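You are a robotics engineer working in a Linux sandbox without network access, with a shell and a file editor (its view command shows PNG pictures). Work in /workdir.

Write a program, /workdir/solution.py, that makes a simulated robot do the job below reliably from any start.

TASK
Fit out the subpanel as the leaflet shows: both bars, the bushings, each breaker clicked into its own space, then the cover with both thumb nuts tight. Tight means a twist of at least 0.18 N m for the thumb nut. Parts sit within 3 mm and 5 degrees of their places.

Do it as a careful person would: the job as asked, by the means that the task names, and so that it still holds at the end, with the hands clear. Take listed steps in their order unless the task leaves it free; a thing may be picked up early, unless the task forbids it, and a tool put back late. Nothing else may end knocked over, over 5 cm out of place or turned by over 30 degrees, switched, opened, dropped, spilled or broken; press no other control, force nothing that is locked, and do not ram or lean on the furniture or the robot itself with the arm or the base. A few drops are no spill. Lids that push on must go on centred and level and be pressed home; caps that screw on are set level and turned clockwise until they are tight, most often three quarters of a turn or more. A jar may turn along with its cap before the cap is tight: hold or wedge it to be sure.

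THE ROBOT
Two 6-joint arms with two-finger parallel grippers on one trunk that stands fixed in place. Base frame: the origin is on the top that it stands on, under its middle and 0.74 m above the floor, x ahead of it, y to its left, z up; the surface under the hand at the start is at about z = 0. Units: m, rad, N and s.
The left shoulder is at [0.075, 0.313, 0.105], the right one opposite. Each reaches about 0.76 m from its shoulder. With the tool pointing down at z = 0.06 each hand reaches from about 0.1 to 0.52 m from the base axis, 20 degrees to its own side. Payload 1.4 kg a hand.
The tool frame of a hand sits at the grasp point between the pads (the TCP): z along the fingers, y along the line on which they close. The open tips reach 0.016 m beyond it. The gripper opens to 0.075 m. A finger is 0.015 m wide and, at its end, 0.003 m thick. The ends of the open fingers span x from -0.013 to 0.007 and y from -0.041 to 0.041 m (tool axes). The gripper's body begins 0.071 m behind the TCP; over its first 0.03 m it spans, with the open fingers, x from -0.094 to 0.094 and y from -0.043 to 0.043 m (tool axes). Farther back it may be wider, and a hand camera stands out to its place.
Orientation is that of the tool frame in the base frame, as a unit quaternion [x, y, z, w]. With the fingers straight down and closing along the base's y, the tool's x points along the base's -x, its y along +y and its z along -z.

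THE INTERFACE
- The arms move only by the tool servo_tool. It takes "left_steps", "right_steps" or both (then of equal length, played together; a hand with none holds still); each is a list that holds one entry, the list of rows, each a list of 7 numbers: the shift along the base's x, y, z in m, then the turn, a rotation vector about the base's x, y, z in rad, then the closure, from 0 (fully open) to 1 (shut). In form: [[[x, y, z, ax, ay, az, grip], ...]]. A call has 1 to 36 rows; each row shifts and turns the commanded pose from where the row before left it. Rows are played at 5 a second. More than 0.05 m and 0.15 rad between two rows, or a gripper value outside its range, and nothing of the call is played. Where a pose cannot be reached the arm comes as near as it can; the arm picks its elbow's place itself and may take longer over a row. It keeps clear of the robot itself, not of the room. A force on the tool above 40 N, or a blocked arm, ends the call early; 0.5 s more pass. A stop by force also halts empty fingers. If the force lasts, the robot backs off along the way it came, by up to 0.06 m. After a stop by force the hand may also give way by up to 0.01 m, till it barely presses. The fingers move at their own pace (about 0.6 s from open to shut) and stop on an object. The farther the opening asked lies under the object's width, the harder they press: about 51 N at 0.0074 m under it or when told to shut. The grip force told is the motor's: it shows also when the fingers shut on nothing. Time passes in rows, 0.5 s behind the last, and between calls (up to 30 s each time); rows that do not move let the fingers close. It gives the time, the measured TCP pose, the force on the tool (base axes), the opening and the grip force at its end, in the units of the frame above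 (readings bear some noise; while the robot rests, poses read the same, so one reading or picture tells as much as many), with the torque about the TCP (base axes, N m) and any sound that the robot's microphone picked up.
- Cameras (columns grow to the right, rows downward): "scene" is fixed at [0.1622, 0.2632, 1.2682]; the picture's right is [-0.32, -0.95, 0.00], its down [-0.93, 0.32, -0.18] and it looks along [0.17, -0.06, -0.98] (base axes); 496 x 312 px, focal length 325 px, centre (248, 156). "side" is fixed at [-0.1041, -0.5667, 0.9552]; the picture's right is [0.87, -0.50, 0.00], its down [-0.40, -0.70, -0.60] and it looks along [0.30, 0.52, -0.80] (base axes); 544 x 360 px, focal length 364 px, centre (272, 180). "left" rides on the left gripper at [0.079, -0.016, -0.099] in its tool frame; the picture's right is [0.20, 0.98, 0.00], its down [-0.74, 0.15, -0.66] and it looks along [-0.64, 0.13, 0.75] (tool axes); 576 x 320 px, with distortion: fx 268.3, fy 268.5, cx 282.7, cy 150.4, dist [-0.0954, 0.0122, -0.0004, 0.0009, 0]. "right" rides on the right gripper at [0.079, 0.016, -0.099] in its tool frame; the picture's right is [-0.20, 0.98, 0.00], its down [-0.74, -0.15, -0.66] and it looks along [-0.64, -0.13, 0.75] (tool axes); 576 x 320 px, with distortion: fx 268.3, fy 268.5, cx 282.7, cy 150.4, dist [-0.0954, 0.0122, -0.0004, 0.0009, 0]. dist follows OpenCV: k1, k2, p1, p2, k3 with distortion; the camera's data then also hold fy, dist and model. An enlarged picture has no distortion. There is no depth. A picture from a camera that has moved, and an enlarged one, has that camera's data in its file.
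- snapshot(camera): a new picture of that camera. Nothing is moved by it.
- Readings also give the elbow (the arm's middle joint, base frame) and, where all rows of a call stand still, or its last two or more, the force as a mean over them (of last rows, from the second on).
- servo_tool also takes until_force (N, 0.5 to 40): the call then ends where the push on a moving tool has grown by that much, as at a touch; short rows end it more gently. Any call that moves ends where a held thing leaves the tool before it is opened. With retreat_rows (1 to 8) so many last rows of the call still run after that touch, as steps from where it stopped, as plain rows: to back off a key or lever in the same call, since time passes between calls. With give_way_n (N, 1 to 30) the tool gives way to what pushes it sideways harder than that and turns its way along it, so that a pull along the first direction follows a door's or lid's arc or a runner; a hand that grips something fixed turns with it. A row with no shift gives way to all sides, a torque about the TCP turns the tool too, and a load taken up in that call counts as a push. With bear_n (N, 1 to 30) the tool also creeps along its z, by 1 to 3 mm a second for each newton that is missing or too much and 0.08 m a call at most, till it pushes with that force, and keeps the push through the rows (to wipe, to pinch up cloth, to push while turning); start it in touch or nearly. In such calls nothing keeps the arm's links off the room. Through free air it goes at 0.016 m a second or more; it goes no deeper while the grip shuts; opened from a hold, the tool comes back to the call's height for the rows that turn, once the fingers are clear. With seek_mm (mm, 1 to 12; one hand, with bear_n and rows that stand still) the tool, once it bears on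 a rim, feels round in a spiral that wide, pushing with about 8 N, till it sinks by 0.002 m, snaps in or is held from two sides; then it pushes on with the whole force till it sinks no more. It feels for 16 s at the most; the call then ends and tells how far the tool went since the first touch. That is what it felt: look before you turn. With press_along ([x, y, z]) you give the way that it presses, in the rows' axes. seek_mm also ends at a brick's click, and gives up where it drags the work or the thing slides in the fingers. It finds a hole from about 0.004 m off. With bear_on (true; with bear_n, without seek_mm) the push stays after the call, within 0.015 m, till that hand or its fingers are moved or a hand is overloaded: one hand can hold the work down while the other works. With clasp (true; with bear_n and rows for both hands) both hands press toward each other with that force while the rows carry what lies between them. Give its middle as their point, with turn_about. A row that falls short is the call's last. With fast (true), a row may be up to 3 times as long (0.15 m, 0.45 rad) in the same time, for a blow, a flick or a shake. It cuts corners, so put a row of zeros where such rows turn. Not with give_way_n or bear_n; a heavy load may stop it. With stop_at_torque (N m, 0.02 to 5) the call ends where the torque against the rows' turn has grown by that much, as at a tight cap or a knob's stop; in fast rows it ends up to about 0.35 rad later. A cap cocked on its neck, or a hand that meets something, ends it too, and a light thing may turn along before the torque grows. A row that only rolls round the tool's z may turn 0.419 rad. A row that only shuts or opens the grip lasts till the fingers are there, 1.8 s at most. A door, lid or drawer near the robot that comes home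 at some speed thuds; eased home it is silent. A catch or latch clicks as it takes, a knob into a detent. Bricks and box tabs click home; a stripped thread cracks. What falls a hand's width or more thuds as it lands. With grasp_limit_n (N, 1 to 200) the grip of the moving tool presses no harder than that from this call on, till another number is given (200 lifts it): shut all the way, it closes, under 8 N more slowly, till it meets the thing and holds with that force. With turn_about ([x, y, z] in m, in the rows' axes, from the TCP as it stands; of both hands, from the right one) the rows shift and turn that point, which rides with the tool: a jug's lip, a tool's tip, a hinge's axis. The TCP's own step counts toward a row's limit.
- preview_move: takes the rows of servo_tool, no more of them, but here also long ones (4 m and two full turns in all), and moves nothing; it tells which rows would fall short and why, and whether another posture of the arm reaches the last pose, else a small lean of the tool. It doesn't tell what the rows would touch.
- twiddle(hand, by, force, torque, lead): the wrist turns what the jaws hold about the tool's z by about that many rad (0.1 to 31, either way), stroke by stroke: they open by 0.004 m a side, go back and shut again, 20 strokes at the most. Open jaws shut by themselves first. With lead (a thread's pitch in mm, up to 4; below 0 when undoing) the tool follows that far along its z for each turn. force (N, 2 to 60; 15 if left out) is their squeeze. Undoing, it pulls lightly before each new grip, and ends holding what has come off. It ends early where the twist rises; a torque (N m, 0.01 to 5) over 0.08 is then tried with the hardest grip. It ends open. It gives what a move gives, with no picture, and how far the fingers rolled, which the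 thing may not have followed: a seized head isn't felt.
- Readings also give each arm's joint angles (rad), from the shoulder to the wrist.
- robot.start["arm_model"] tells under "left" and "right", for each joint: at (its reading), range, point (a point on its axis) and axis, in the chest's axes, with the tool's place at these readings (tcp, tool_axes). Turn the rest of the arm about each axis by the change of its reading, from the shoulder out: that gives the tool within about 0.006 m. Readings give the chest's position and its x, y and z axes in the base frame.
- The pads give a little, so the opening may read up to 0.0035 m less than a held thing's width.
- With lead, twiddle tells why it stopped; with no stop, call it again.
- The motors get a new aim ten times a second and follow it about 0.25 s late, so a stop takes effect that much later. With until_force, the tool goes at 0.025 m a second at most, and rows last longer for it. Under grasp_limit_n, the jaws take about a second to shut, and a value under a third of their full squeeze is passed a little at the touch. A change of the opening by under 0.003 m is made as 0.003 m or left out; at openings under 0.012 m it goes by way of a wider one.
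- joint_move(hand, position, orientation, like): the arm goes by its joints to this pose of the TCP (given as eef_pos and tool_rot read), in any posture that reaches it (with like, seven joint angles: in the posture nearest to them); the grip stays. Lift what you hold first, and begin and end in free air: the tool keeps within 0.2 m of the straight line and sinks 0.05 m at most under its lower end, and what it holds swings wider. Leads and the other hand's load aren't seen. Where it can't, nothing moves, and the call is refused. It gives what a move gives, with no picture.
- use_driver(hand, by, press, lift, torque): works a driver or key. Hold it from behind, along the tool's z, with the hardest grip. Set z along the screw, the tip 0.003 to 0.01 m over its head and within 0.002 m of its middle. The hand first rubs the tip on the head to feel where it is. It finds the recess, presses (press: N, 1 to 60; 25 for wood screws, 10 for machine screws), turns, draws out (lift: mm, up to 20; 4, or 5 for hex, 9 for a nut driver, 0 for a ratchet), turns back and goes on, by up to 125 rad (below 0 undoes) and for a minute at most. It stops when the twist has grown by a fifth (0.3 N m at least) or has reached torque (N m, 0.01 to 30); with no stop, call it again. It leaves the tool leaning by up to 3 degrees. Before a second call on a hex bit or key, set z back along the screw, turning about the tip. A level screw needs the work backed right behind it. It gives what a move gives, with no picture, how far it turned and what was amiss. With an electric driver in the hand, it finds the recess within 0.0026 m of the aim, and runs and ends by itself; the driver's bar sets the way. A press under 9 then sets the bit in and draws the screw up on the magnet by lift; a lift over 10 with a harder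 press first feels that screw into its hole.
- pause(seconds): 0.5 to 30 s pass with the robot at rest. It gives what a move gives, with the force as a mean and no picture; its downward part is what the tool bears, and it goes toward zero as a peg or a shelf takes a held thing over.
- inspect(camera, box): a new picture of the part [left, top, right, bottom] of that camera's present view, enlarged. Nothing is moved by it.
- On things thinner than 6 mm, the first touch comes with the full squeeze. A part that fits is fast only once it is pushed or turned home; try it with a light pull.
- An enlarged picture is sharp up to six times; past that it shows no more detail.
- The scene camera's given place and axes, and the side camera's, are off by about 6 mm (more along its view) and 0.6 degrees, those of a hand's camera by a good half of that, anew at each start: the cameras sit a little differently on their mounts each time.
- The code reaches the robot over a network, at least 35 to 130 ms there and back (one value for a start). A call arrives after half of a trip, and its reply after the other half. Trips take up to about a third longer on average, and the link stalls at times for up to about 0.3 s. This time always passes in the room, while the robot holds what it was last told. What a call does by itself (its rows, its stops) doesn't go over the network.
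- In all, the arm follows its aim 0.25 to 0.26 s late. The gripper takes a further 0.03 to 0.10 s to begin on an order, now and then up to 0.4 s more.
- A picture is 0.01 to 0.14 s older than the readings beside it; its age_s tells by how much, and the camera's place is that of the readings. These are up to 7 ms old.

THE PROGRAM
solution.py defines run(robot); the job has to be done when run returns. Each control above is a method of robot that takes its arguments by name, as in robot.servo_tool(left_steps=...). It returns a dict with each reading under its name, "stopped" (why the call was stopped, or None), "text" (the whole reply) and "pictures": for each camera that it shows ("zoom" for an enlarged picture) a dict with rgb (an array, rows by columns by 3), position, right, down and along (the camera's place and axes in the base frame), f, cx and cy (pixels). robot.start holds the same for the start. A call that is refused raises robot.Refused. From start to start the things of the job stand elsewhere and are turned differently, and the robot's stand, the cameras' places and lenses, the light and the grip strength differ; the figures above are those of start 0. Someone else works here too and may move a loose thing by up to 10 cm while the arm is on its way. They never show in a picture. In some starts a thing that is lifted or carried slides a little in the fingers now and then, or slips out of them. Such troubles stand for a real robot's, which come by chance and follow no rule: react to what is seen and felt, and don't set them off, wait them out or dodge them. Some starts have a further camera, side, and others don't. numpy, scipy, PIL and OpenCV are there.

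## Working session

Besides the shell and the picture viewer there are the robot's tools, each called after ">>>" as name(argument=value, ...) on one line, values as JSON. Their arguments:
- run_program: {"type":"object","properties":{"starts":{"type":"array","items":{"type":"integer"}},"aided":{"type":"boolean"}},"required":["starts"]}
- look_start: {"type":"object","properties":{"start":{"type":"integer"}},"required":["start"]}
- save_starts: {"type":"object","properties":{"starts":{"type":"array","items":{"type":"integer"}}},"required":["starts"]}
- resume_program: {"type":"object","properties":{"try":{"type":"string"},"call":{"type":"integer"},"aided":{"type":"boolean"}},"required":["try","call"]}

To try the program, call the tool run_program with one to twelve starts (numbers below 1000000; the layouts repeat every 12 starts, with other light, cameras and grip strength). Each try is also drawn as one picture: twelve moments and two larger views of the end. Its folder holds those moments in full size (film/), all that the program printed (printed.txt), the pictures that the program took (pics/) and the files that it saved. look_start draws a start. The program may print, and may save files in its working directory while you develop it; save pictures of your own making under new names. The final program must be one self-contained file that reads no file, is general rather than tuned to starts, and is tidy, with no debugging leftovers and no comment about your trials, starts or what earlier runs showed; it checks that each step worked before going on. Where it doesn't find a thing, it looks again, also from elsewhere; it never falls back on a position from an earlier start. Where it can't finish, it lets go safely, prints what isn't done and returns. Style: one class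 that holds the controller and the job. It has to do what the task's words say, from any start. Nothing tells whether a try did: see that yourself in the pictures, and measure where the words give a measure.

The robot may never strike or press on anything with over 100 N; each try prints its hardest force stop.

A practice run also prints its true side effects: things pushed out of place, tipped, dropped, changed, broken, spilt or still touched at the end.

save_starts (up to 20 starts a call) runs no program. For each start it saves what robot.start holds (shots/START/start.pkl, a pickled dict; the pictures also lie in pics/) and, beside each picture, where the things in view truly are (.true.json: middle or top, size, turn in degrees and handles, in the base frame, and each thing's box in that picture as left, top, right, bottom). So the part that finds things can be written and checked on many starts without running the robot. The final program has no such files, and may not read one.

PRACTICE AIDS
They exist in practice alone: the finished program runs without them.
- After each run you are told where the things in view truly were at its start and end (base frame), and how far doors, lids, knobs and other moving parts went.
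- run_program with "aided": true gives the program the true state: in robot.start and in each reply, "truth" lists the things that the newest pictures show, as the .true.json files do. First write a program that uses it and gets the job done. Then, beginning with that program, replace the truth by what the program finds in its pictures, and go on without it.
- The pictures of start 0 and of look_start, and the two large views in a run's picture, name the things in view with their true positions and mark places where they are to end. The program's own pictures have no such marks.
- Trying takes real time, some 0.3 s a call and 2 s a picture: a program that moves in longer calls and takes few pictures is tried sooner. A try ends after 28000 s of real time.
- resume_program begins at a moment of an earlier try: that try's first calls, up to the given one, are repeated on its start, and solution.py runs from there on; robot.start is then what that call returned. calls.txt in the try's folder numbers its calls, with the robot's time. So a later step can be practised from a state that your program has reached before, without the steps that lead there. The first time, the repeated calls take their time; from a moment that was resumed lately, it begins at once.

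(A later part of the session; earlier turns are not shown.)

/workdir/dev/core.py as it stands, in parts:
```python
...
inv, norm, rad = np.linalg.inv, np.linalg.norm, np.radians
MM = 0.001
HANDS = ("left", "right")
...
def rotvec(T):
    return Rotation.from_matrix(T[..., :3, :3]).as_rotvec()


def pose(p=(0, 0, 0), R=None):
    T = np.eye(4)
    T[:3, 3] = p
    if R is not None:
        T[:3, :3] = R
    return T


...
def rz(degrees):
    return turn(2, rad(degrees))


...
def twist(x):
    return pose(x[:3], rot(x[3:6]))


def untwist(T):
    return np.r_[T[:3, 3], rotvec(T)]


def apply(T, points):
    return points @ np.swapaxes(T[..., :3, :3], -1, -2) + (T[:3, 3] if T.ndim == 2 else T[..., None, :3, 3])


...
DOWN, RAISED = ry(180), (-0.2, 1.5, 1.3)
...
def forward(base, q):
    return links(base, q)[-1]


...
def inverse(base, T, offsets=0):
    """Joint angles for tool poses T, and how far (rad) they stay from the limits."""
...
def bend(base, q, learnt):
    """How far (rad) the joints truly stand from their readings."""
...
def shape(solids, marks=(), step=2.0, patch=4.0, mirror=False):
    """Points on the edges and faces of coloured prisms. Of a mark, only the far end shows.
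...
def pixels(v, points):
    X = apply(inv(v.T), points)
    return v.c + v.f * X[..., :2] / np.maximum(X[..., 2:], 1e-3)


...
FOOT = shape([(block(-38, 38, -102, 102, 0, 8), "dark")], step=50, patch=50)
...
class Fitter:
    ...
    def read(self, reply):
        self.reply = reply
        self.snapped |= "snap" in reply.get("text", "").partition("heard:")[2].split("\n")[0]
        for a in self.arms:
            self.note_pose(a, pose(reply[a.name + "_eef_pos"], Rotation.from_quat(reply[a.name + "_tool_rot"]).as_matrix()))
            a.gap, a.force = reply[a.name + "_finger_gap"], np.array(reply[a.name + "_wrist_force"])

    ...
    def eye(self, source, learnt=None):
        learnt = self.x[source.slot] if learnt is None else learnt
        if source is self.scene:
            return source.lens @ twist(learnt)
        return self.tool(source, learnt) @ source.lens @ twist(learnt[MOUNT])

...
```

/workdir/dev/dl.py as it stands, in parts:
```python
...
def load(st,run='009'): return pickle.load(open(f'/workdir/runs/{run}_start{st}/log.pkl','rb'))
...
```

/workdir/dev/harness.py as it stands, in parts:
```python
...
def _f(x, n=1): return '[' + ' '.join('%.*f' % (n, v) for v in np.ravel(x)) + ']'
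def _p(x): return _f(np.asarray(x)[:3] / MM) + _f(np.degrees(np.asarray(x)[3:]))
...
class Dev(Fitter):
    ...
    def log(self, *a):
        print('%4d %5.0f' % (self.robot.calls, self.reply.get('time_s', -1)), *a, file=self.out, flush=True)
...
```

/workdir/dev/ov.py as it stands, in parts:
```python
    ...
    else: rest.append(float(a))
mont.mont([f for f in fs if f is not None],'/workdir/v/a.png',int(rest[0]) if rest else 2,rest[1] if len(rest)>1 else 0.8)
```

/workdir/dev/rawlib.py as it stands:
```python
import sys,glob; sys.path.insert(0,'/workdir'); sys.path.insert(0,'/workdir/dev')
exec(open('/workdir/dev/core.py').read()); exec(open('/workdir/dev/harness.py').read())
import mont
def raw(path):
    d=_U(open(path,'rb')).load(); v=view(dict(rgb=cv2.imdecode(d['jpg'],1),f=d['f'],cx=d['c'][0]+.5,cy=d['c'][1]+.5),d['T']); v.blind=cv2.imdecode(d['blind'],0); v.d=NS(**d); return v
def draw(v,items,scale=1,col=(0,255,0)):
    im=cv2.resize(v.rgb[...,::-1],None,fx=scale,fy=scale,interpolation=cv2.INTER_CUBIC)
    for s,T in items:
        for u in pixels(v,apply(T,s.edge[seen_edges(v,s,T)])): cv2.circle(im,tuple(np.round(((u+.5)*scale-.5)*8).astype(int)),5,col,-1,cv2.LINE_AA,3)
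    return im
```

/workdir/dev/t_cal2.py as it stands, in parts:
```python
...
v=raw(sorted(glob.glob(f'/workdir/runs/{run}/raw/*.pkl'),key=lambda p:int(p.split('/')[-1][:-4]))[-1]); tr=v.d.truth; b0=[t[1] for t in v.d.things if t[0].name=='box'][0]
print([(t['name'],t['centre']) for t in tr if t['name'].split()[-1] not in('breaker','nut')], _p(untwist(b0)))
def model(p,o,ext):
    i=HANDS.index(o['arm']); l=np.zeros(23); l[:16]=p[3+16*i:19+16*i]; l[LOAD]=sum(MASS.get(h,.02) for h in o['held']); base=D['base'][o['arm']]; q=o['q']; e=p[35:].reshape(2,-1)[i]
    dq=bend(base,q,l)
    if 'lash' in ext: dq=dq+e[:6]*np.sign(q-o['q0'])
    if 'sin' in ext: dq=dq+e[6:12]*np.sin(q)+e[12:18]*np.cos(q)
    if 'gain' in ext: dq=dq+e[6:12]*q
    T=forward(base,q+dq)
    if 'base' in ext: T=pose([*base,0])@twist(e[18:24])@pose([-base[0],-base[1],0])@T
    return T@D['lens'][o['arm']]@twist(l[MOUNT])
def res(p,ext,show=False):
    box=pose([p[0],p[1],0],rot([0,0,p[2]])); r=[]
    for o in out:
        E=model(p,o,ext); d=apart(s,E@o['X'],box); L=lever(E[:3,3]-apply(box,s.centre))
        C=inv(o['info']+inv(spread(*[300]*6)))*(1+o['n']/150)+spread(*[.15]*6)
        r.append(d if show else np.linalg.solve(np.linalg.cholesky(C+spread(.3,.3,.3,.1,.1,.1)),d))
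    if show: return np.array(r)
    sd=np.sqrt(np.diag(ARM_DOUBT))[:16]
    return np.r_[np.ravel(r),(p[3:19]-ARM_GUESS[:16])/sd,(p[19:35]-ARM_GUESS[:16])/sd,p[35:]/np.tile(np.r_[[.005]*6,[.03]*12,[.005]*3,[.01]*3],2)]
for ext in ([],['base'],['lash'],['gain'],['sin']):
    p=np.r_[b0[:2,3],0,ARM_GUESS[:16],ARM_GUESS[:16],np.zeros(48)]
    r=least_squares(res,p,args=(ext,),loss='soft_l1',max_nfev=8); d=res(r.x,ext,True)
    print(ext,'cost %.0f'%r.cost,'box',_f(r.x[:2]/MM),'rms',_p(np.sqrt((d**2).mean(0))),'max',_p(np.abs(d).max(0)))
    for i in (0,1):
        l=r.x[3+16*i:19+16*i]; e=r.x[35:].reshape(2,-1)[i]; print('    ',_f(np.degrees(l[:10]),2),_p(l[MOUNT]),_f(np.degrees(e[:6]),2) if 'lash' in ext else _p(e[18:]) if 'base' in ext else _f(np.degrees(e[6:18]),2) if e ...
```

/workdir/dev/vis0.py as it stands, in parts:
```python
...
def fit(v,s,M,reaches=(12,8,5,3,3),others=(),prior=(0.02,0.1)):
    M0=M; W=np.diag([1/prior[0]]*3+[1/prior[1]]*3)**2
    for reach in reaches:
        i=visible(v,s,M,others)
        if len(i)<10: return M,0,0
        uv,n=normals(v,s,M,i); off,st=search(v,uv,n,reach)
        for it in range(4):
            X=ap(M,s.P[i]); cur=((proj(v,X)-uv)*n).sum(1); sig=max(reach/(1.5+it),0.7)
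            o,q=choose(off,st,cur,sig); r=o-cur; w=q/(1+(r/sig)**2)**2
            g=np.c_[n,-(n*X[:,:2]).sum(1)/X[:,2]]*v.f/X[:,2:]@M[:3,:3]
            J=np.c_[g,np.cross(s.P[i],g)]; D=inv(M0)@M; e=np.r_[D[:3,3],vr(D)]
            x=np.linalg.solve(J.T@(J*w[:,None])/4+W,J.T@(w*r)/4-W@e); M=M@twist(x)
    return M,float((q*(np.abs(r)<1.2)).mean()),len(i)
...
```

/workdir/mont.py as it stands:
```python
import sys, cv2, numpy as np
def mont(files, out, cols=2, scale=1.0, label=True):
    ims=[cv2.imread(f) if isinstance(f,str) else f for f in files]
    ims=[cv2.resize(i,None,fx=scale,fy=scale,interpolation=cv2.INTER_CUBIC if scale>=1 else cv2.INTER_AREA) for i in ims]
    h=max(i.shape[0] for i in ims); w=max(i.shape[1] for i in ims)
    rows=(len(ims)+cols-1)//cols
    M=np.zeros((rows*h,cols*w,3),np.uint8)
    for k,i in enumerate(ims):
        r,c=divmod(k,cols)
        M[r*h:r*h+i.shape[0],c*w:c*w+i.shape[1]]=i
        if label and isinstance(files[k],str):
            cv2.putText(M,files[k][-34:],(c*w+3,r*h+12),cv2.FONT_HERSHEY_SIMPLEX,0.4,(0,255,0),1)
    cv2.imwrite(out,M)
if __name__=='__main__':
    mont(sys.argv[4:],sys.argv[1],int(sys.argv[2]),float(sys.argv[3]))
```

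```bash
cd /workdir/dev; python3 - <<'E'
s=open('t_cal2.py').read()
s=s.replace("print([(t['name']","0 and print([(t['name']")
s=s.replace("r=least_squares(res,p,args=(ext,),loss='soft_l1',max_nfev=8)","r=gn(p,ext)")
s=s.replace("for ext in (","""def gn(p,ext):
    for it in range(5):
        r=res(p,ext); J=np.array([res(p+1e-6*e,ext)-r for e in np.eye(len(p))]).T/1e-6
        w=np.ones(len(r)) if it<2 else 1/(1+(r/3)**2); w[6*len(out):]=1
        p=p-np.linalg.solve(J.T@(J*w[:,None]),J.T@(w*r))
    r=res(p,ext); return NS(x=p,cost=(9*np.log1p((r/3)**2)).sum())
for ext in (""")
open('t_cal2.py','w').write(s)
E
(python3 t_cal2.py 027_start12 > /tmp/a12.txt &  python3 t_cal2.py 027_start43 > /tmp/a43.txt; wait); cut -c1-700 /tmp/a12.txt /tmp/a43.txt
```

```text
[] cost 652 box [278.7 152.5] rms [1.1 3.1 1.0][0.5 0.6 0.2] max [4.1 24.7 3.7][1.2 1.6 0.4]
     [0.93 -0.22 0.10 3.55 0.40 1.18 0.04 0.18 0.48 0.53] [0.1 -2.0 0.1][0.1 0.2 0.2] 
     [0.63 -0.52 0.50 1.78 -0.50 0.03 0.08 0.11 0.51 0.82] [0.8 -4.2 -2.4][-0.1 -0.1 -0.1] 
['base'] cost 362 box [278.7 151.2] rms [0.9 3.0 0.7][0.2 0.2 0.2] max [3.8 25.1 2.9][0.9 1.0 0.5]
     [0.26 0.61 0.24 3.86 0.73 1.12 0.04 0.09 0.33 0.45] [0.7 -1.9 -0.5][-0.1 0.0 0.1] [3.6 2.2 -2.8][0.4 -1.4 0.0]
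     [0.17 -0.42 -0.15 2.34 -0.56 0.22 0.05 0.10 0.28 0.64] [0.9 -5.1 -2.3][-0.2 -0.1 -0.1] [-3.6 -2.2 -2.2][-0.5 -0.4 0.0]
['lash'] cost 606 box [278.8 152.4] rms [0.9 3.1 1.0][0.5 0.5 0.2] max [3.3 25.0 3.8][1.2 1.5 0.6]
     [0.95 -0.15 0.02 3.54 0.41 1.14 0.04 0.19 0.45 0.58] [0.0 -1.9 -0.0][0.2 0.2 0.3] [-0.08 -0.02 -0.00 0.01 -0.01 -0.02]
     [0.64 -0.55 0.52 1.89 -0.51 0.02 0.08 0.10 0.43 0.70] [1.0 -4.1 -2.3][-0.2 -0.1 -0.1] [0.05 -0.00 0.01 0.09 0.24 0.20]
['gain'] cost 617 box [278.3 152.2] rms [0.9 3.0 1.0][0.5 0.6 0.2] max [3.5 24.7 3.7][1.2 1.7 0.4]
     [0.91 -1.03 0.36 2.82 0.39 1.11 0.18 0.17 0.58 0.31] [-0.0 -1.1 -0.3][0.2 0.2 0.2] [0.08 -0.96 0.04 0.41 -0.01 0.07 0.00 0.00 0.00 0.00 0.00 0.00]
     [0.26 -0.98 -0.87 1.37 -0.48 0.05 0.09 0.18 0.82 0.57] [1.1 -4.9 -2.0][-0.1 -0.1 -0.2] [0.38 0.68 0.57 0.67 -0.19 0.02 0.00 0.00 0.00 0.00 0.00 0.00]
['sin'] cost 593 box [278.4 152.3] rms [1.0 2.9 1.0][0.5 0.6 0.2] max [3.5 23.7 3.8][1.1 1.6 0.5]
     [0.25 -1.30 1.30 2.05 0.64 1.02 0.14 0.21 0.68 0.33] [-0.1 -1.1 -0.4][0.2 0.2 0.2] [-0.28 -0.65 -1.11 1.32 -0.02 0.08 0.59 0.54 0.26 0.04 -0.31 0.10]
     [0.34 0.51 0.17 2.76 -0.45 -0.12 0.07 0.16 0.85 0.57] [0.9 -4.3 -2.4][-0.0 -0.1 -0.1] [0.47 0.48 0.07 -0.19 -0.14 0.04 -0.12 -1.36 -0.57 -1.45 0.04 0.31]
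[] cost 312 box [279.1 -310.6] rms [0.5 0.8 0.8][0.4 0.4 0.1] max [1.6 3.3 3.0][1.0 1.4 0.3]
     [-1.92 0.57 -1.08 -0.57 -0.42 -1.16 0.00 0.13 0.30 0.74] [-1.5 -0.4 1.3][-0.2 -0.1 -0.1] 
     [-1.69 -0.87 0.95 2.57 1.48 1.50 0.05 0.07 0.52 0.16] [-0.1 2.1 3.8][-0.1 -0.2 -0.1] 
['base'] cost 162 box [281.0 -306.7] rms [0.4 0.7 0.5][0.1 0.1 0.1] max [1.2 3.3 1.6][0.3 0.7 0.3]
     [-1.07 -0.44 0.08 -1.14 -0.13 -1.33 0.08 0.16 0.09 0.62] [-1.5 -0.3 0.9][-0.3 -0.1 -0.1] [-2.5 -1.8 0.9][0.3 -1.1 -0.1]
     [-0.99 0.40 -0.22 3.17 1.48 1.47 0.03 0.15 0.35 0.49] [-0.4 1.4 4.1][-0.2 -0.2 -0.0] [2.5 1.8 -3.2][0.0 -1.1 -0.1]
['lash'] cost 248 box [279.2 -310.4] rms [0.4 0.7 0.7][0.3 0.4 0.1] max [1.1 2.8 2.9][1.0 1.5 0.3]
     [-2.02 1.20 -1.44 -0.40 -0.58 -1.22 -0.03 0.14 0.26 0.74] [-1.8 -0.5 0.3][-0.3 -0.1 -0.1] [0.01 0.08 -0.03 0.04 0.19 0.01]
     [-1.67 -0.86 1.00 2.63 1.46 1.48 0.05 0.05 0.53 0.19] [-0.1 1.9 4.0][-0.1 -0.2 -0.1] [-0.08 0.01 0.01 0.00 -0.02 -0.03]
['gain'] cost 267 box [279.3 -310.5] rms [0.5 0.7 0.8][0.4 0.4 0.1] max [1.4 2.6 2.4][0.9 1.1 0.4]
     [-1.99 -0.28 -0.72 -0.75 -0.40 -1.11 0.09 0.20 0.44 0.46] [-1.8 -1.5 3.1][-0.1 -0.1 -0.0] [-0.08 -0.91 -0.23 -0.05 -0.59 0.11 0.00 0.00 0.00 0.00 0.00 0.00]
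     [-1.65 -0.89 0.70 0.77 1.49 1.49 0.05 0.19 0.57 0.27] [-0.2 3.5 2.1][-0.1 -0.2 -0.1] [-0.11 0.02 0.09 1.00 0.49 0.05 0.00 0.00 0.00 0.00 0.00 0.00]
['sin'] cost 255 box [279.3 -310.6] rms [0.5 0.7 0.7][0.4 0.4 0.1] max [1.2 2.8 2.2][0.9 1.2 0.3]
     [-2.03 -0.64 -1.68 0.07 -1.24 -1.06 0.06 0.17 0.56 0.47] [-1.6 -1.4 2.7][-0.1 -0.1 -0.1] [-0.11 -0.12 0.47 -0.44 -0.54 0.19 -0.10 0.64 -0.02 -0.74 0.87 -0.22]
     [-1.46 -1.65 0.98 0.37 1.61 1.50 0.06 0.19 0.60 0.23] [-0.2 3.5 2.1][-0.1 -0.2 -0.1] [-0.06 0.04 -0.20 1.90 0.50 0.08 -0.24 0.87 -0.09 -0.38 -0.12 -0.00]
```

```bash
cd /workdir/dev; cat > t_cal3.py <<'E'
exec(open('/workdir/dev/rawlib.py').read())
for run,box in (('027_start12',pose([.2955,.1497,0])@rz(-.3)),('027_start43',pose([.295,-.2997,0])@rz(-.3))):
    D=pickle.load(open(f'cal_{run}.pkl','rb')); seen=[]
    for o in D['out']:
        if o['n']<600 or any(a==o['arm'] and norm(q-o['q'])<.6 for a,q in seen): continue
        seen.append((o['arm'],o['q'])); read=forward(D['base'][o['arm']],o['q']); true=box@inv(o['X'])@inv(D['lens'][o['arm']])
        print(o['arm'][0],_f(o['q'],1),_f(read[:3,3]/MM,0),'err',_p(np.r_[true[:3,3]-read[:3,3],rotvec(true@inv(read))]),'tool',_p(untwist(inv(read)@true)))
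    print(D['base'])
E
python3 t_cal3.py; for r in 011_start13 013_start13 013_start31; do grep -h "obs.* T True.*true-err" ../runs/$r/log.txt | tail -3 | cut -c1-140; done
```

```text
r [0.5 0.3 1.4 1.3 -0.6 -0.7] [351 -71 173] err [-5.5 -10.3 -5.8][-1.2 2.1 -0.6] tool [12.9 1.3 -1.0][-0.9 1.4 1.8]
r [1.4 0.1 1.8 0.4 0.6 -1.6] [248 120 200] err [12.7 -10.8 -14.7][-3.1 0.9 0.1] tool [8.6 17.5 10.7][-2.8 -0.6 -1.5]
r [1.4 0.6 1.0 1.1 0.5 1.4] [204 194 165] err [1.7 -7.5 -14.5][-3.3 0.8 -0.1] tool [4.0 -12.2 10.2][3.0 0.5 -1.6]
r [0.8 -0.2 2.1 0.2 -0.7 1.1] [208 49 215] err [-1.9 -3.8 -8.2][-2.7 2.2 -0.1] tool [2.5 -8.9 0.3][2.6 1.1 2.1]
r [1.3 -0.1 1.6 1.0 -0.1 0.6] [133 55 262] err [-0.4 -9.5 -11.5][-3.4 1.0 -0.5] tool [10.1 -10.8 1.9][2.4 2.6 0.5]
r [1.3 0.6 1.0 1.0 0.3 -1.7] [292 180 166] err [10.7 -14.0 -13.0][-2.8 1.3 -0.1] tool [9.2 16.7 10.7][-2.9 -0.9 -0.6]
l [0.3 -0.3 2.1 1.2 0.8 -1.3] [300 220 193] err [4.6 -5.1 -1.6][-1.3 3.1 -1.0] tool [2.3 -3.4 5.7][-2.8 1.3 -1.6]
l [-1.2 -0.0 2.0 1.2 -0.8 1.0] [285 141 173] err [13.7 -12.8 -2.8][5.3 2.1 -0.7] tool [-5.7 16.7 7.0][3.0 2.0 4.5]
l [-0.2 -0.3 2.0 1.1 0.2 0.9] [311 252 157] err [0.6 4.0 -9.5][1.3 3.9 -1.5] tool [6.7 0.3 7.8][3.5 2.6 0.8]
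l [-1.2 -0.3 1.8 1.2 -0.5 -1.8] [204 47 234] err [5.9 13.8 -18.3][5.8 1.4 -1.4] tool [-8.6 16.0 15.2][-4.3 -1.3 4.1]
l [-0.3 0.2 1.5 1.2 0.2 -1.9] [392 110 149] err [-1.2 2.9 -7.8][1.9 3.9 -1.3] tool [-4.3 2.1 6.9][-4.2 -1.5 0.7]
l [-0.6 -0.4 2.1 1.0 0.1 -1.3] [253 94 166] err [0.7 9.6 -14.0][3.2 3.3 -1.1] tool [-5.8 13.0 9.3][-4.5 1.2 0.9]
l [-1.0 -0.4 2.0 1.2 -0.2 -0.1] [201 141 162] err [5.2 17.0 -9.4][4.9 2.0 -1.1] tool [12.9 13.1 8.1][-0.9 4.7 2.5]
l [-0.4 -0.3 1.8 1.3 0.4 -0.4] [227 135 215] err [-0.7 6.6 -8.9][2.3 3.2 -1.4] tool [2.7 10.0 3.9][-1.8 3.8 -0.2]
l [-0.1 0.6 1.3 1.2 -0.0 1.5] [490 295 73] err [2.8 2.1 -2.3][0.2 3.8 -1.5] tool [2.3 2.4 2.5][3.8 -0.2 1.5]
l [-0.8 -0.2 2.2 0.7 0.4 0.7] [239 87 88] err [3.7 15.2 -12.8][3.9 2.3 -1.4] tool [19.7 3.7 2.8][2.7 3.9 0.1]
l [-0.8 -0.4 2.2 1.3 -0.0 0.8] [197 214 116] err [4.7 14.3 -2.6][3.6 3.2 -1.2] tool [14.3 5.0 2.3][3.1 3.6 1.3]
r [0.2 0.2 1.7 0.8 -0.3 -0.8] [428 -204 83] err [-6.1 -6.1 -8.7][-0.3 2.5 -0.5] tool [11.2 2.4 4.2][-1.7 1.5 1.3]
l [-0.6 0.1 1.7 1.2 0.1 0.9] [320 132 122] err [3.2 12.6 -6.4][3.1 3.1 -1.2] tool [13.4 3.1 4.6][3.2 3.0 1.0]
l [-1.2 0.5 1.2 1.3 0.0 -1.5] [161 -106 118] err [7.2 19.0 -14.1][5.7 0.7 -1.3] tool [-12.2 17.2 12.8][-5.7 -0.8 1.4]
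l [0.0 0.5 1.4 1.2 0.5 -1.6] [476 178 115] err [1.4 -2.5 -1.8][-0.2 3.6 -1.1] tool [1.2 -1.2 2.9][-3.6 0.2 -0.9]
l [-0.1 0.0 1.9 1.3 0.8 -1.0] [289 132 188] err [3.3 -0.3 -0.7][0.5 3.4 -1.1] tool [-2.2 -2.5 0.4][-2.8 1.6 -1.7]
{'left': array([0.0599, 0.2999]), 'right': array([ 0.0599, -0.3001])}
l [-1.5 0.3 1.7 0.4 -0.6 1.8] [241 -168 192] err [-4.3 1.0 -6.2][-0.1 -0.0 0.4] tool [-6.5 -4.0 0.3][0.2 0.3 -0.3]
l [-1.6 0.5 1.2 1.3 -0.7 0.7] [177 -98 178] err [-5.7 -0.8 -5.7][-0.6 -0.5 0.6] tool [-5.6 -5.8 1.0][-0.6 0.3 -0.8]
l [-1.1 0.1 1.8 0.3 0.2 -1.6] [208 -169 189] err [-1.8 -2.1 -1.8][0.4 -0.2 0.8] tool [2.1 0.8 2.4][-0.2 -0.9 -0.3]
l [-0.9 0.7 1.1 0.6 0.6 -1.9] [303 -239 207] err [-1.6 -3.3 -4.2][1.0 -0.3 0.8] tool [-0.1 1.9 5.3][-0.2 -1.2 -0.3]
l [-1.4 0.4 1.2 1.1 -0.3 -1.2] [145 -153 172] err [-2.7 -3.9 -3.9][-0.2 -0.9 0.9] tool [3.7 -3.0 3.9][-0.3 -1.2 -0.5]
r [-0.6 -0.1 1.8 1.3 -0.7 1.2] [335 -320 222] err [1.9 4.3 -9.9][1.4 4.3 -1.6] tool [-1.2 -2.9 10.5][2.9 -0.3 3.8]
r [0.7 -0.5 2.1 1.2 0.6 -1.3] [290 -276 208] err [6.5 -2.8 -5.0][-2.7 0.9 -1.7] tool [1.3 -2.1 8.3][-2.1 2.6 -0.4]
r [-0.2 -0.3 2.0 1.3 -0.3 -1.4] [275 -346 150] err [-0.4 6.8 -5.8][-0.3 3.5 -1.9] tool [-4.4 3.8 6.9][-2.5 1.9 2.4]
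r [0.4 -0.3 2.0 1.1 0.2 0.9] [288 -196 151] err [5.1 -8.6 -7.2][-2.4 2.5 -2.3] tool [-5.7 -6.4 8.8][4.0 0.7 1.0]
r [-0.3 -0.4 2.1 1.0 -0.2 1.4] [319 -310 170] err [-0.4 1.4 -12.6][0.7 3.8 -2.1] tool [0.1 -6.3 11.0][3.6 -0.9 2.4]
r [-0.0 0.1 1.7 1.3 -0.3 1.2] [362 -225 150] err [1.0 -4.0 -7.0][-1.4 3.8 -2.0] tool [-5.5 -1.6 5.9][3.6 -0.4 2.7]
r [-0.4 -0.4 2.1 1.1 -0.6 0.5] [277 -271 160] err [3.5 4.4 -8.3][0.5 4.3 -1.8] tool [0.3 -0.5 10.1][2.6 1.5 3.6]
r [0.2 -0.3 2.0 1.3 0.0 -0.7] [268 -299 153] err [2.3 0.5 -3.9][-1.8 2.8 -2.0] tool [-1.3 -0.8 4.3][-0.7 3.4 1.6]
l [-1.3 0.0 2.1 0.3 0.4 0.4] [133 -74 71] err [-4.0 0.9 -4.7][0.3 -1.0 0.7] tool [3.0 -4.1 3.6][-1.1 0.5 0.1]
r [0.5 -0.5 2.2 1.3 -0.2 -1.0] [200 -227 114] err [3.5 -2.7 -4.2][-3.5 2.0 -1.9] tool [3.6 -3.4 3.6][-1.6 3.5 2.2]
r [0.3 0.7 1.1 1.2 0.1 1.2] [493 -147 71] err [3.2 -7.2 -3.6][-2.4 2.6 -1.8] tool [-7.0 -2.1 4.7][3.8 -0.5 1.1]
l [-0.7 0.9 0.9 0.8 0.4 0.5] [471 -105 71] err [-2.8 -1.5 -2.0][-0.0 -0.2 1.0] tool [0.7 -3.1 2.0][-0.8 -0.1 -0.6]
r [-0.7 -0.4 2.2 1.3 -0.0 0.8] [199 -377 113] err [-0.7 8.1 -5.1][1.4 3.4 -1.7] tool [8.2 -0.8 4.9][3.4 1.4 1.7]
r [-0.7 0.6 1.3 1.2 -0.7 1.5] [474 -491 122] err [1.7 7.0 -10.1][2.4 4.1 -1.3] tool [-1.5 -4.2 11.6][2.7 -1.1 4.0]
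r [-0.6 0.6 1.1 1.4 -0.1 1.8] [480 -481 120] err [-4.7 4.4 -8.2][1.5 3.8 -2.0] tool [-1.1 -7.0 7.7][3.4 -1.6 2.5]
r [-0.0 0.4 1.4 1.3 -0.0 -1.5] [435 -347 114] err [-0.7 3.1 -2.7][-1.1 2.9 -1.8] tool [-2.9 1.1 2.8][-2.8 1.4 1.8]
r [-1.5 0.6 1.5 1.3 -0.8 1.3] [247 -657 117] err [8.6 15.0 -12.0][5.1 1.4 -0.8] tool [0.8 -12.5 16.9][3.1 0.1 4.4]
r [-1.1 0.1 1.6 1.3 -0.8 1.7] [338 -531 242] err [3.8 10.9 -13.3][4.5 2.7 -1.3] tool [-4.1 -9.9 13.9][2.7 -1.1 4.5]
r [-1.5 -0.4 2.1 1.3 -0.5 1.6] [192 -500 198] err [5.2 16.5 -14.0][5.2 0.7 -1.6] tool [-0.0 -19.0 11.7][3.8 -0.9 3.8]
l [-1.0 0.1 1.7 1.1 0.7 -1.4] [131 -54 188] err [0.9 -2.5 -2.7][1.2 -1.0 1.0] tool [-1.8 -1.7 2.9][-0.2 -1.7 -0.8]
r [-0.3 0.6 1.0 1.2 -0.6 1.3] [540 -299 189] err [2.6 1.2 -11.0][0.2 4.5 -1.9] tool [-4.4 -2.3 10.2][3.1 -0.8 3.7]
{'left': array([0.06  , 0.2999]), 'right': array([ 0.06  , -0.3001])}
 108   162   obs nu T True n60 m0.75 s1 [-0.8 0.2 0.1][-0.0 -0.0 -3.5] j2.11 sh1.00 true-err [3 7 -0] tilt 0
 108   162   obs whbr T True n126 m0.85 s2 [-0.7 -1.0 0.8][-0.2 0.1 0.3] j1.85 sh0.38 true-err [7 9 0] tilt 90
 109   162   obs nu T True n58 m0.39 s1 [0.1 0.3 0.1][-0.0 -0.0 2.1]  true-err [3 8 -0] tilt 0
 459   453   obs nu T True n59 m0.93 s0 [-0.0 0.0 0.0][-0.0 -0.0 0.0] j2.39 sh1.00 true-err [-28 -8 -0] tilt 0
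 459   453   obs nu T True n60 m0.85 s0 [-0.0 0.0 0.0][-0.0 -0.0 -0.1] j2.26 sh1.00 true-err [-27 -11 -0] tilt 0
 459   453   obs bu T True n237 m0.62 s0 [0.0 0.0 -0.0][-0.0 -0.0 -0.0] j1.76 sh1.00 true-err [-13 -15 5] tilt 90
```

```bash
cd /workdir/dev; python3 - <<'E'
s=open('t_cal2.py').read()
s=s.replace("[.005]*3,[.01]*3],2)]","[.03]*3,[.02 if 'tilt' in ext else 1e-5]*3],2),(p[:2]-TRUE)/.0005]").replace("def model","TRUE={'027_start12':[.2955,.1497],'027_start43':[.295,-.2997]}[run]\ndef model")
s=s.replace("([],['base'],['lash'],['gain'],['sin'])","(['base'],['base','tilt'],['base','lash'],['base','sin'])")
s=s.replace("_f(np.degrees(e[:6]),2) if 'lash' in ext else _p(e[18:]) if 'base' in ext else _f(np.degrees(e[6:18]),2) if ext else ''","_p(e[18:]),_f(np.degrees(e[:6]),2) if 'lash' in ext else _f(np.degrees(e[6:18]),2) if 'sin' in ext else ''")
s=s.replace("for it in range(5)","for it in range(4)").replace("'rms',_p(np.sqrt((d**2).mean(0))),'max',_p(np.abs(d).max(0))","'median',_p(np.median(np.abs(d),0)*10),'p90',_p(np.percentile(np.abs(d),90,axis=0)*10)")
s+="""
    if ext==['base']:
        for i,h in enumerate(HANDS):
            l=np.zeros(23); l[:10]=r.x[3+16*i:13+16*i]
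            for q in ([0,.435,1.271,1.431,0,0],[0,0,1.8,1.3,0,0],[0,0.3,1.5,1.3,0,0]):
                q=np.array(q); B=D['base'][h]; print('       ref',q,'offs',_f((forward(B,q)-forward(B,q+l[:6]))[:3,3]/MM),'all',_f((forward(B,q)-forward(B,q+bend(B,q,l)))[:3,3]/MM))
"""
open('t_cal2.py','w').write(s)
E
(python3 t_cal2.py 027_start12 > /tmp/a12.txt &  python3 t_cal2.py 027_start43 > /tmp/a43.txt; wait); cut -c1-300 /tmp/a12.txt /tmp/a43.txt
```

```text
['base'] cost 636 box [295.5 149.7] median [4.9 5.8 4.9][3.5 4.1 1.1] p90 [15.1 15.2 16.0][8.5 9.0 3.3]
     [-0.06 -0.26 -0.26 3.84 0.39 1.13 0.04 0.19 0.36 0.37] [0.1 -1.4 -0.5][0.2 0.2 0.2] [19.3 1.1 -2.1][0.0 -0.0 -0.0] 
     [-0.15 -0.23 -0.28 2.20 -0.51 0.12 0.06 0.14 0.42 0.76] [1.2 -4.7 -1.8][-0.1 -0.1 -0.2] [10.0 -1.4 -1.7][-0.0 -0.0 -0.0] 
       ref [0.    0.435 1.271 1.431 0.    0.   ] offs [15.2 0.6 -5.7] all [18.4 0.6 -0.8]
       ref [0.  0.  1.8 1.3 0.  0. ] offs [15.2 0.5 -4.6] all [19.0 0.5 -0.7]
       ref [0.  0.3 1.5 1.3 0.  0. ] offs [15.2 0.6 -5.0] all [19.0 0.6 -0.3]
       ref [0.    0.435 1.271 1.431 0.    0.   ] offs [8.3 -0.7 -4.0] all [10.5 -0.7 0.7]
       ref [0.  0.  1.8 1.3 0.  0. ] offs [8.2 -1.0 -3.3] all [11.0 -1.0 0.1]
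       ref [0.  0.3 1.5 1.3 0.  0. ] offs [8.1 -0.7 -3.7] all [11.0 -0.8 0.8]
['base', 'tilt'] cost 353 box [295.5 149.7] median [3.8 4.3 3.2][1.1 1.5 1.0] p90 [15.1 12.0 12.6][3.3 3.3 2.5]
     [-0.72 0.69 0.24 3.87 0.74 1.12 0.04 0.08 0.32 0.47] [0.8 -1.7 -0.6][-0.1 0.0 0.1] [24.2 5.9 -3.1][0.4 -1.4 -0.4] 
     [-0.80 -0.44 -0.20 2.37 -0.57 0.22 0.05 0.11 0.27 0.62] [0.8 -5.2 -2.2][-0.2 -0.1 -0.1] [2.2 1.8 -2.2][-0.5 -0.4 -0.4] 
['base', 'lash'] cost 589 box [295.5 149.7] median [4.0 4.9 4.9][3.7 3.6 1.2] p90 [14.8 15.6 14.3][8.8 7.8 3.3]
     [0.08 -0.19 -0.31 3.86 0.39 1.08 0.04 0.19 0.33 0.41] [-0.0 -1.3 -0.6][0.2 0.2 0.3] [18.8 0.7 -2.3][0.0 -0.0 0.0] [-0.09 -0.02 -0.00 0.00 -0.01 -0.02]
     [-0.02 -0.44 -0.40 2.46 -0.50 0.07 0.06 0.15 0.36 0.60] [1.3 -4.2 -1.6][-0.2 -0.1 -0.2] [10.8 -1.5 -3.2][-0.0 -0.0 -0.0] [0.01 0.01 0.01 0.08 0.21 0.21]
['base', 'sin'] cost 586 box [295.5 149.7] median [5.0 5.6 4.0][3.2 3.8 1.3] p90 [15.0 19.3 15.7][8.2 9.8 2.7]
     [-1.48 -1.29 1.18 2.13 0.86 0.98 0.14 0.21 0.64 0.32] [-0.1 -1.1 -0.5][0.1 0.2 0.2] [21.4 4.2 -0.4][0.0 -0.0 -0.0] [-0.32 -0.72 -1.14 1.31 -0.04 0.07 0.52 0.64 0.28 0.07 -0.55 0.14]
     [-1.05 0.80 -0.63 2.86 -0.49 -0.05 0.08 0.14 0.79 0.56] [1.2 -4.7 -1.8][-0.0 -0.1 -0.2] [2.9 1.5 -1.3][-0.0 -0.0 -0.0] [0.10 0.27 0.03 -0.06 -0.20 -0.04 -0.06 -1.27 -0.63 -1.00 0.03 0.34]
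['base'] cost 287 box [295.0 -299.7] median [2.2 4.1 4.5][2.2 1.8 0.8] p90 [7.7 12.8 11.5][6.1 7.7 2.2]
     [-0.08 0.19 -0.18 -1.02 -0.35 -1.10 0.03 0.13 0.21 0.79] [-1.2 -0.3 1.2][-0.2 -0.1 -0.1] [-2.4 1.5 2.9][0.0 -0.0 -0.0] 
     [-0.01 -0.95 0.11 3.24 1.47 1.48 0.05 0.12 0.26 0.02] [-0.3 2.5 3.4][-0.1 -0.2 -0.1] [15.7 4.5 -3.5][0.0 -0.0 -0.0] 
       ref [0.    0.435 1.271 1.431 0.    0.   ] offs [-5.1 0.3 1.1] all [-2.8 0.3 4.5]
       ref [0.  0.  1.8 1.3 0.  0. ] offs [-5.2 0.2 0.6] all [-2.5 0.2 3.5]
       ref [0.  0.3 1.5 1.3 0.  0. ] offs [-5.1 0.3 0.8] all [-2.4 0.3 4.2]
       ref [0.    0.435 1.271 1.431 0.    0.   ] offs [14.4 3.2 -7.5] all [16.3 3.2 -3.3]
       ref [0.  0.  1.8 1.3 0.  0. ] offs [14.5 3.2 -5.3] all [16.8 3.2 -2.4]
       ref [0.  0.3 1.5 1.3 0.  0. ] offs [14.4 3.2 -6.6] all [16.7 3.2 -2.7]
['base', 'tilt'] cost 154 box [295.0 -299.7] median [2.0 4.6 3.1][1.1 1.0 0.6] p90 [7.0 10.6 8.0][2.4 2.2 1.9]
     [0.21 -0.39 0.10 -1.15 -0.12 -1.34 0.08 0.16 0.09 0.62] [-1.6 -0.2 0.9][-0.3 -0.1 -0.1] [-4.4 -1.1 0.8][0.3 -1.1 0.1] 
     [0.27 0.45 -0.27 3.19 1.48 1.47 0.03 0.15 0.34 0.50] [-0.4 1.3 4.1][-0.2 -0.2 -0.0] [16.4 3.0 -3.3][0.1 -1.2 0.1] 
['base', 'lash'] cost 228 box [295.0 -299.7] median [1.8 3.6 4.1][2.2 1.8 0.9] p90 [5.2 9.5 10.4][5.6 6.9 2.0]
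     [-0.34 0.64 -1.04 -0.32 -0.53 -1.16 -0.02 0.14 0.22 0.78] [-1.6 -0.0 -0.0][-0.3 -0.1 -0.1] [-0.8 1.9 -1.5][0.0 -0.0 -0.0] [0.02 0.07 -0.05 0.00 0.20 -0.07]
     [-0.16 -0.95 0.16 3.32 1.44 1.46 0.06 0.09 0.27 0.04] [-0.3 2.3 3.6][-0.1 -0.2 -0.1] [15.6 4.9 -3.6][-0.0 -0.0 -0.0] [-0.09 0.01 0.01 0.00 -0.02 -0.02]
['base', 'sin'] cost 241 box [295.0 -299.7] median [2.0 3.1 4.8][2.0 1.8 0.9] p90 [8.7 10.6 11.6][6.0 6.3 2.2]
     [0.03 -1.37 0.17 -0.45 -1.00 -1.00 0.06 0.23 0.52 0.47] [-1.2 -1.2 2.1][-0.2 -0.2 -0.1] [-2.0 -0.2 4.2][0.0 -0.0 0.0] [0.22 -0.13 -0.01 -0.61 -0.43 0.17 0.04 0.80 0.24 -1.17 0.56 -0.16]
     [0.25 -1.75 0.63 0.58 1.58 1.49 0.06 0.19 0.44 0.24] [-0.2 3.7 2.0][-0.1 -0.2 -0.1] [15.5 4.3 -2.0][0.0 -0.0 0.0] [-0.06 0.04 -0.24 2.04 0.54 0.07 -0.22 0.93 -0.09 -0.05 -0.08 -0.01]
```

```bash
cd /workdir/dev; python3 - <<'E'
s=open('t_cal2.py').read()
s=s.replace("(['base'],['base','tilt'],['base','lash'],['base','sin'])","(['base','tilt'],['base','tilt','lash'],['base','tilt','sin'])")
s=s[:s.index("    if ext==['base']:")]+"""
    if ext==['base','tilt']:
        for i,h in enumerate(HANDS):
            l=np.zeros(23); l[:10]=r.x[3+16*i:13+16*i]; e=r.x[35:].reshape(2,-1)[i]; B=D['base'][h]; sg=np.sign(B[1])
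            for z in (0.03,):
              for x in (0.25,0.35,0.45):
                row=[]
                for y in (0.0,0.15,0.3,0.45):
                    q=inverse(B,pose([x,y*sg,z])@DOWN)[0]; T=pose([*B,0])@twist(e[18:24])@pose([-B[0],-B[1],0])@forward(B,q+bend(B,q,l)); row.append(_f((T-forward(B,q))[:3,3]/MM,0))
                print('      ',h,x,*row)
"""
open('t_cal2.py','w').write(s)
E
(python3 t_cal2.py 027_start12 > /tmp/a12.txt &  python3 t_cal2.py 027_start43 > /tmp/a43.txt; wait); cut -c1-230 /tmp/a12.txt /tmp/a43.txt
```

```text
['base', 'tilt'] cost 353 box [295.5 149.7] median [3.8 4.3 3.2][1.1 1.5 1.0] p90 [15.1 12.0 12.6][3.3 3.3 2.5]
     [-0.72 0.69 0.24 3.87 0.74 1.12 0.04 0.08 0.32 0.47] [0.8 -1.7 -0.6][-0.1 0.0 0.1] [24.2 5.9 -3.1][0.4 -1.4 -0.4] 
     [-0.80 -0.44 -0.20 2.37 -0.57 0.22 0.05 0.11 0.27 0.62] [0.8 -5.2 -2.2][-0.2 -0.1 -0.1] [2.2 1.8 -2.2][-0.5 -0.4 -0.4] 
       left 0.25 [4 18 -5] [2 13 -1] [3 1 1] [10 -10 0]
       left 0.35 [1 13 -4] [1 8 -1] [3 -1 1] [8 -9 1]
       left 0.45 [1 9 -3] [1 4 -0] [3 -3 1] [8 -9 1]
       right 0.25 [-0 -10 -3] [-5 -6 -0] [-9 0 1] [-10 6 2]
       right 0.35 [-1 -10 -2] [-6 -7 -0] [-9 -2 1] [-11 3 2]
       right 0.45 [-2 -10 -2] [-6 -8 -0] [-9 -4 1] [-11 -0 2]
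['base', 'tilt', 'lash'] cost 328 box [295.5 149.7] median [3.0 3.8 2.9][1.1 1.5 1.1] p90 [14.1 11.4 11.9][3.5 3.5 2.6]
     [-0.66 0.76 0.28 3.88 0.74 1.09 0.03 0.06 0.32 0.47] [0.7 -1.7 -0.7][-0.1 0.1 0.1] [23.8 5.6 -3.2][0.4 -1.4 -0.3] [-0.06 0.00 0.01 -0.01 -0.01 -0.01]
     [-0.74 -0.47 -0.32 2.49 -0.55 0.15 0.06 0.11 0.31 0.55] [1.0 -4.7 -1.9][-0.2 -0.1 -0.1] [2.6 2.0 -3.4][-0.3 -0.4 -0.4] [0.01 0.03 0.01 0.04 0.13 0.16]
['base', 'tilt', 'sin'] cost 324 box [295.5 149.7] median [3.2 3.8 3.0][1.1 1.4 1.0] p90 [11.7 13.6 11.6][3.3 3.7 2.7]
     [-1.27 0.44 0.75 2.22 0.80 1.13 0.03 0.15 0.63 0.37] [0.7 -1.4 -0.6][-0.1 0.0 0.1] [26.0 6.9 -0.4][0.4 -1.5 -0.7] [-0.08 0.22 -0.06 1.04 -0.07 0.11 0.48 0.25 -0.05 -0.07 -0.05 -0.18]
     [-0.90 0.57 -1.16 2.45 -0.60 0.19 0.04 0.12 0.55 0.55] [0.8 -5.3 -2.5][-0.2 -0.1 -0.1] [-1.3 2.2 -1.6][-0.7 -0.3 -0.5] [-0.20 0.42 0.61 0.30 -0.02 -0.14 -0.11 -1.16 -0.60 -0.47 0.02 0.17]
['base', 'tilt'] cost 154 box [295.0 -299.7] median [2.0 4.6 3.1][1.1 1.0 0.6] p90 [7.0 10.6 8.0][2.4 2.2 1.9]
     [0.21 -0.39 0.10 -1.15 -0.12 -1.34 0.08 0.16 0.09 0.62] [-1.6 -0.2 0.9][-0.3 -0.1 -0.1] [-4.4 -1.1 0.8][0.3 -1.1 0.1] 
     [0.27 0.45 -0.27 3.19 1.48 1.47 0.03 0.15 0.34 0.50] [-0.4 1.3 4.1][-0.2 -0.2 -0.0] [16.4 3.0 -3.3][0.1 -1.2 0.1] 
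       left 0.25 [-3 -1 -2] [-4 -1 0] [-5 -1 1] [-6 -1 2]
       left 0.35 [-3 -1 -1] [-4 -0 1] [-5 -0 2] [-6 -0 3]
       left 0.45 [-2 -1 -1] [-4 0 1] [-5 0 2] [-5 0 2]
       right 0.25 [7 -10 -4] [3 -7 -1] [-1 1 0] [1 11 -0]
       right 0.35 [4 -8 -2] [2 -5 -0] [-1 2 1] [0 9 1]
       right 0.45 [4 -6 -1] [1 -3 0] [-1 2 1] [0 8 1]
['base', 'tilt', 'lash'] cost 114 box [295.0 -299.7] median [1.8 2.8 2.9][1.1 0.9 0.6] p90 [4.5 8.8 8.0][2.1 2.2 1.6]
     [-0.11 0.33 -0.48 -0.88 -0.22 -1.45 0.05 0.14 0.09 0.55] [-1.9 -0.1 0.5][-0.3 -0.1 -0.1] [-0.5 1.6 -0.4][0.1 -1.2 -0.1] [-0.02 -0.03 -0.04 0.08 0.08 0.00]
     [0.02 0.41 -0.22 3.26 1.45 1.46 0.03 0.13 0.35 0.51] [-0.4 1.2 4.3][-0.2 -0.2 -0.1] [16.4 4.2 -3.3][0.0 -1.1 0.0] [-0.08 0.01 0.01 -0.00 -0.02 -0.01]
['base', 'tilt', 'sin'] cost 124 box [295.0 -299.7] median [2.0 4.5 2.5][1.1 0.9 0.8] p90 [6.3 8.8 7.7][2.0 2.1 1.9]
     [0.10 0.68 -1.27 -0.99 -0.07 -1.40 0.11 0.23 0.67 0.46] [-2.0 -0.3 0.3][-0.3 -0.1 -0.1] [-0.7 -1.2 -0.4][0.3 -1.3 0.1] [0.08 -0.32 1.02 0.33 -0.02 0.16 0.06 -1.49 -0.29 -0.81 0.16 -0.03]
     [0.20 -0.26 0.03 0.76 1.48 1.45 0.07 0.18 0.51 0.37] [-0.4 1.3 4.2][-0.2 -0.2 -0.0] [16.3 3.9 -1.8][0.0 -1.2 0.1] [-0.01 -0.32 -0.19 2.10 -0.14 0.04 -0.14 0.60 -0.01 0.41 -0.00 0.06]
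```

```bash
cd /workdir/dev; cat > t_foot.py <<'E'
exec(open('/workdir/dev/rawlib.py').read())
ims=[]
for run in ('027_start12','027_start43'):
    calls=[l.split()[0] for l in open(f'/workdir/runs/{run}/log.txt') if 'PIC scene' in l]
    v=raw(f'/workdir/runs/{run}/raw/{calls[0]}.pkl'); w=raw(f'/workdir/runs/{run}/raw/{calls[1]}.pkl')
    # refine the scene camera by the true places
    pairs=[]
    for k,T,*_ in w.d.things:
        tr=[t for t in w.d.truth or [] if k.name in t['name'].replace('double ','')]
        if tr and k.name!='leaflet':
            c=apply(T,k.shape.centre); t=min(tr,key=lambda t:norm(c-t['centre']))
            if norm(c-t['centre'])<.04: pairs.append((pixels(w,c),np.array(t['centre'])))
    uv,P=map(np.array,zip(*pairs)); T0=w.T.copy()
    def res(x): w.T=T0@twist(x); return np.r_[(pixels(w,P)-uv).ravel(),x/np.repeat([.02,.02],3)]
    r=least_squares(res,np.zeros(6),loss='soft_l1'); res(r.x); v.T=w.T; print(len(P),np.abs(r.fun).mean())
    im=draw(v,[(FOOT,pose([.06,y,0])) for y in (.3,-.3)],1,(0,0,255))
    for y in (.3,-.3):
        cv2.polylines(im,[np.round(pixels(v,np.array([[.06+a*.038,y+b*.102,.008] for a,b in((1,1),(1,-1),(-1,-1),(-1,1))]))).astype(np.int32)],True,(0,0,255),1)
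        u=pixels(v,np.array([.06,y,0])).astype(int); ims.append(cv2.resize(cv2.getRectSubPix(im,(300,240),tuple(map(float,u))),None,fx=1.6,fy=1.6))
mont.mont(ims,'/workdir/v/a.png',2,1)
E
python3 t_foot.py
```

```text
12 0.26598576511003913
15 0.23602428298593647
```

View /workdir/v/a.png

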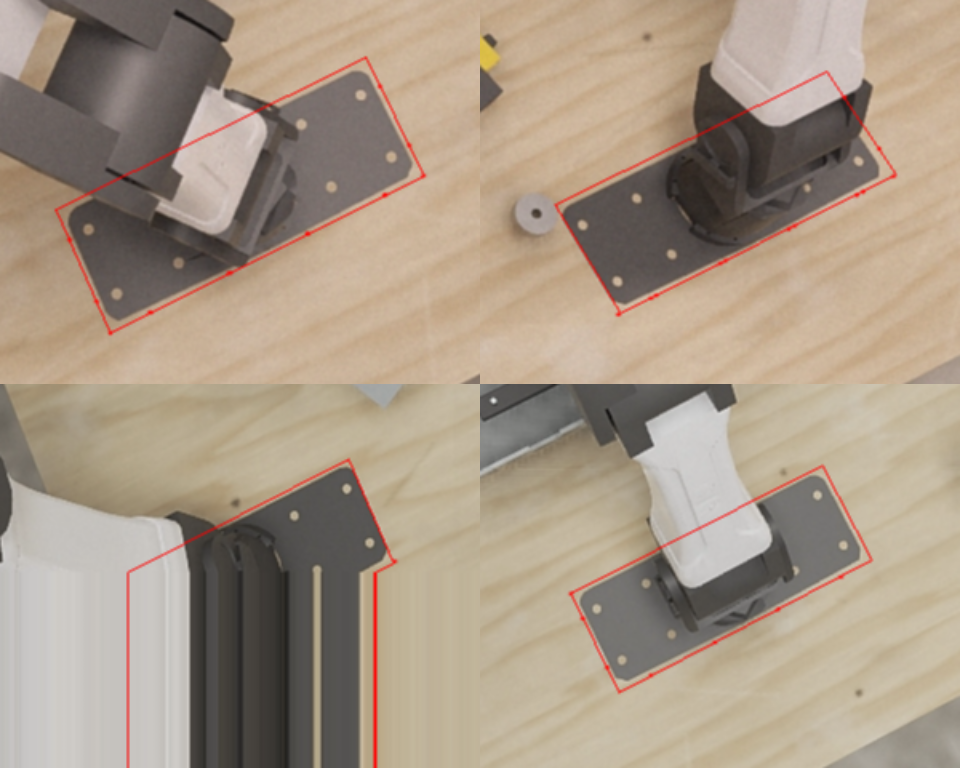

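```bash
cd /workdir/dev; python3 - <<'E'
s=open('t_cal2.py').read()
s=s.replace("    dq=bend(base,q,l)\n","    if 'pre' in ext: q=inverse(base,pose([*base,0])@twist(e[18:24])@pose([-base[0],-base[1],0])@forward(base,q))[0]\n    dq=bend(base,q,l)\n").replace("np.sign(q-o['q0'])","np.sign(o['q']-o['q0'])")
s=s.replace("(['base','tilt'],['base','tilt','lash'],['base','tilt','sin'])","(['pre','tilt'],['pre','tilt','lash'])")
open('t_cal2.py','w').write(s)
E
(python3 t_cal2.py 027_start12 > /tmp/a12.txt &  python3 t_cal2.py 027_start43 > /tmp/a43.txt; wait); cut -c1-230 /tmp/a12.txt /tmp/a43.txt
```

```text
['pre', 'tilt'] cost 342 box [295.5 149.7] median [3.8 4.8 3.7][1.1 1.6 1.1] p90 [13.6 12.5 11.5][2.8 3.7 2.9]
     [0.29 0.69 0.32 3.94 0.65 1.02 0.06 0.10 0.29 0.50] [0.8 -1.5 -0.6][-0.0 0.0 0.0] [22.0 -0.3 -3.5][0.2 -1.8 0.1] 
     [0.27 -0.55 0.01 2.26 -0.45 0.30 0.06 0.11 0.24 0.61] [0.8 -5.2 -2.4][-0.2 -0.1 -0.1] [15.2 -4.2 -1.5][-0.5 -0.4 0.1] 
['pre', 'tilt', 'lash'] cost 323 box [295.5 149.7] median [3.3 3.3 3.5][1.1 1.6 1.0] p90 [14.0 11.4 11.2][3.2 3.5 2.6]
     [0.19 0.80 0.32 3.97 0.62 0.99 0.05 0.08 0.28 0.51] [0.8 -1.5 -0.7][-0.0 0.0 0.0] [22.1 0.3 -3.7][0.2 -1.8 0.1] [-0.05 -0.01 0.00 -0.01 -0.00 -0.01]
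     [0.15 -0.56 -0.16 2.41 -0.46 0.22 0.06 0.12 0.29 0.54] [0.9 -4.7 -2.1][-0.2 -0.1 -0.1] [13.5 -3.2 -2.9][-0.3 -0.4 0.1] [0.01 0.03 0.02 0.04 0.10 0.14]
['pre', 'tilt'] cost 158 box [294.9 -299.7] median [1.9 5.4 3.6][1.0 1.0 0.8] p90 [6.5 10.8 8.8][2.5 2.2 2.1]
     [0.08 -0.35 0.07 -1.13 -0.14 -1.33 0.08 0.16 0.08 0.62] [-1.6 -0.2 0.9][-0.3 -0.1 -0.1] [-2.5 -0.3 0.8][0.2 -1.1 0.0] 
     [0.12 0.51 -0.07 3.23 1.44 1.42 0.04 0.13 0.36 0.57] [-0.4 1.4 4.0][-0.2 -0.2 -0.1] [17.3 4.0 -3.5][0.1 -1.4 0.1] 
['pre', 'tilt', 'lash'] cost 114 box [294.9 -299.7] median [1.4 3.2 3.0][1.1 0.9 0.8] p90 [4.3 9.6 8.5][2.4 2.2 1.7]
     [0.21 0.34 -0.47 -0.86 -0.24 -1.44 0.05 0.14 0.08 0.55] [-1.9 -0.1 0.5][-0.3 -0.1 -0.1] [-5.6 -0.5 -0.4][0.1 -1.2 0.1] [-0.02 -0.02 -0.04 0.08 0.08 0.00]
     [0.34 0.48 -0.02 3.29 1.43 1.41 0.04 0.10 0.36 0.56] [-0.4 1.3 4.2][-0.2 -0.2 -0.1] [17.2 2.5 -3.6][0.0 -1.4 0.2] [-0.08 0.01 0.01 -0.00 -0.00 -0.00]
```

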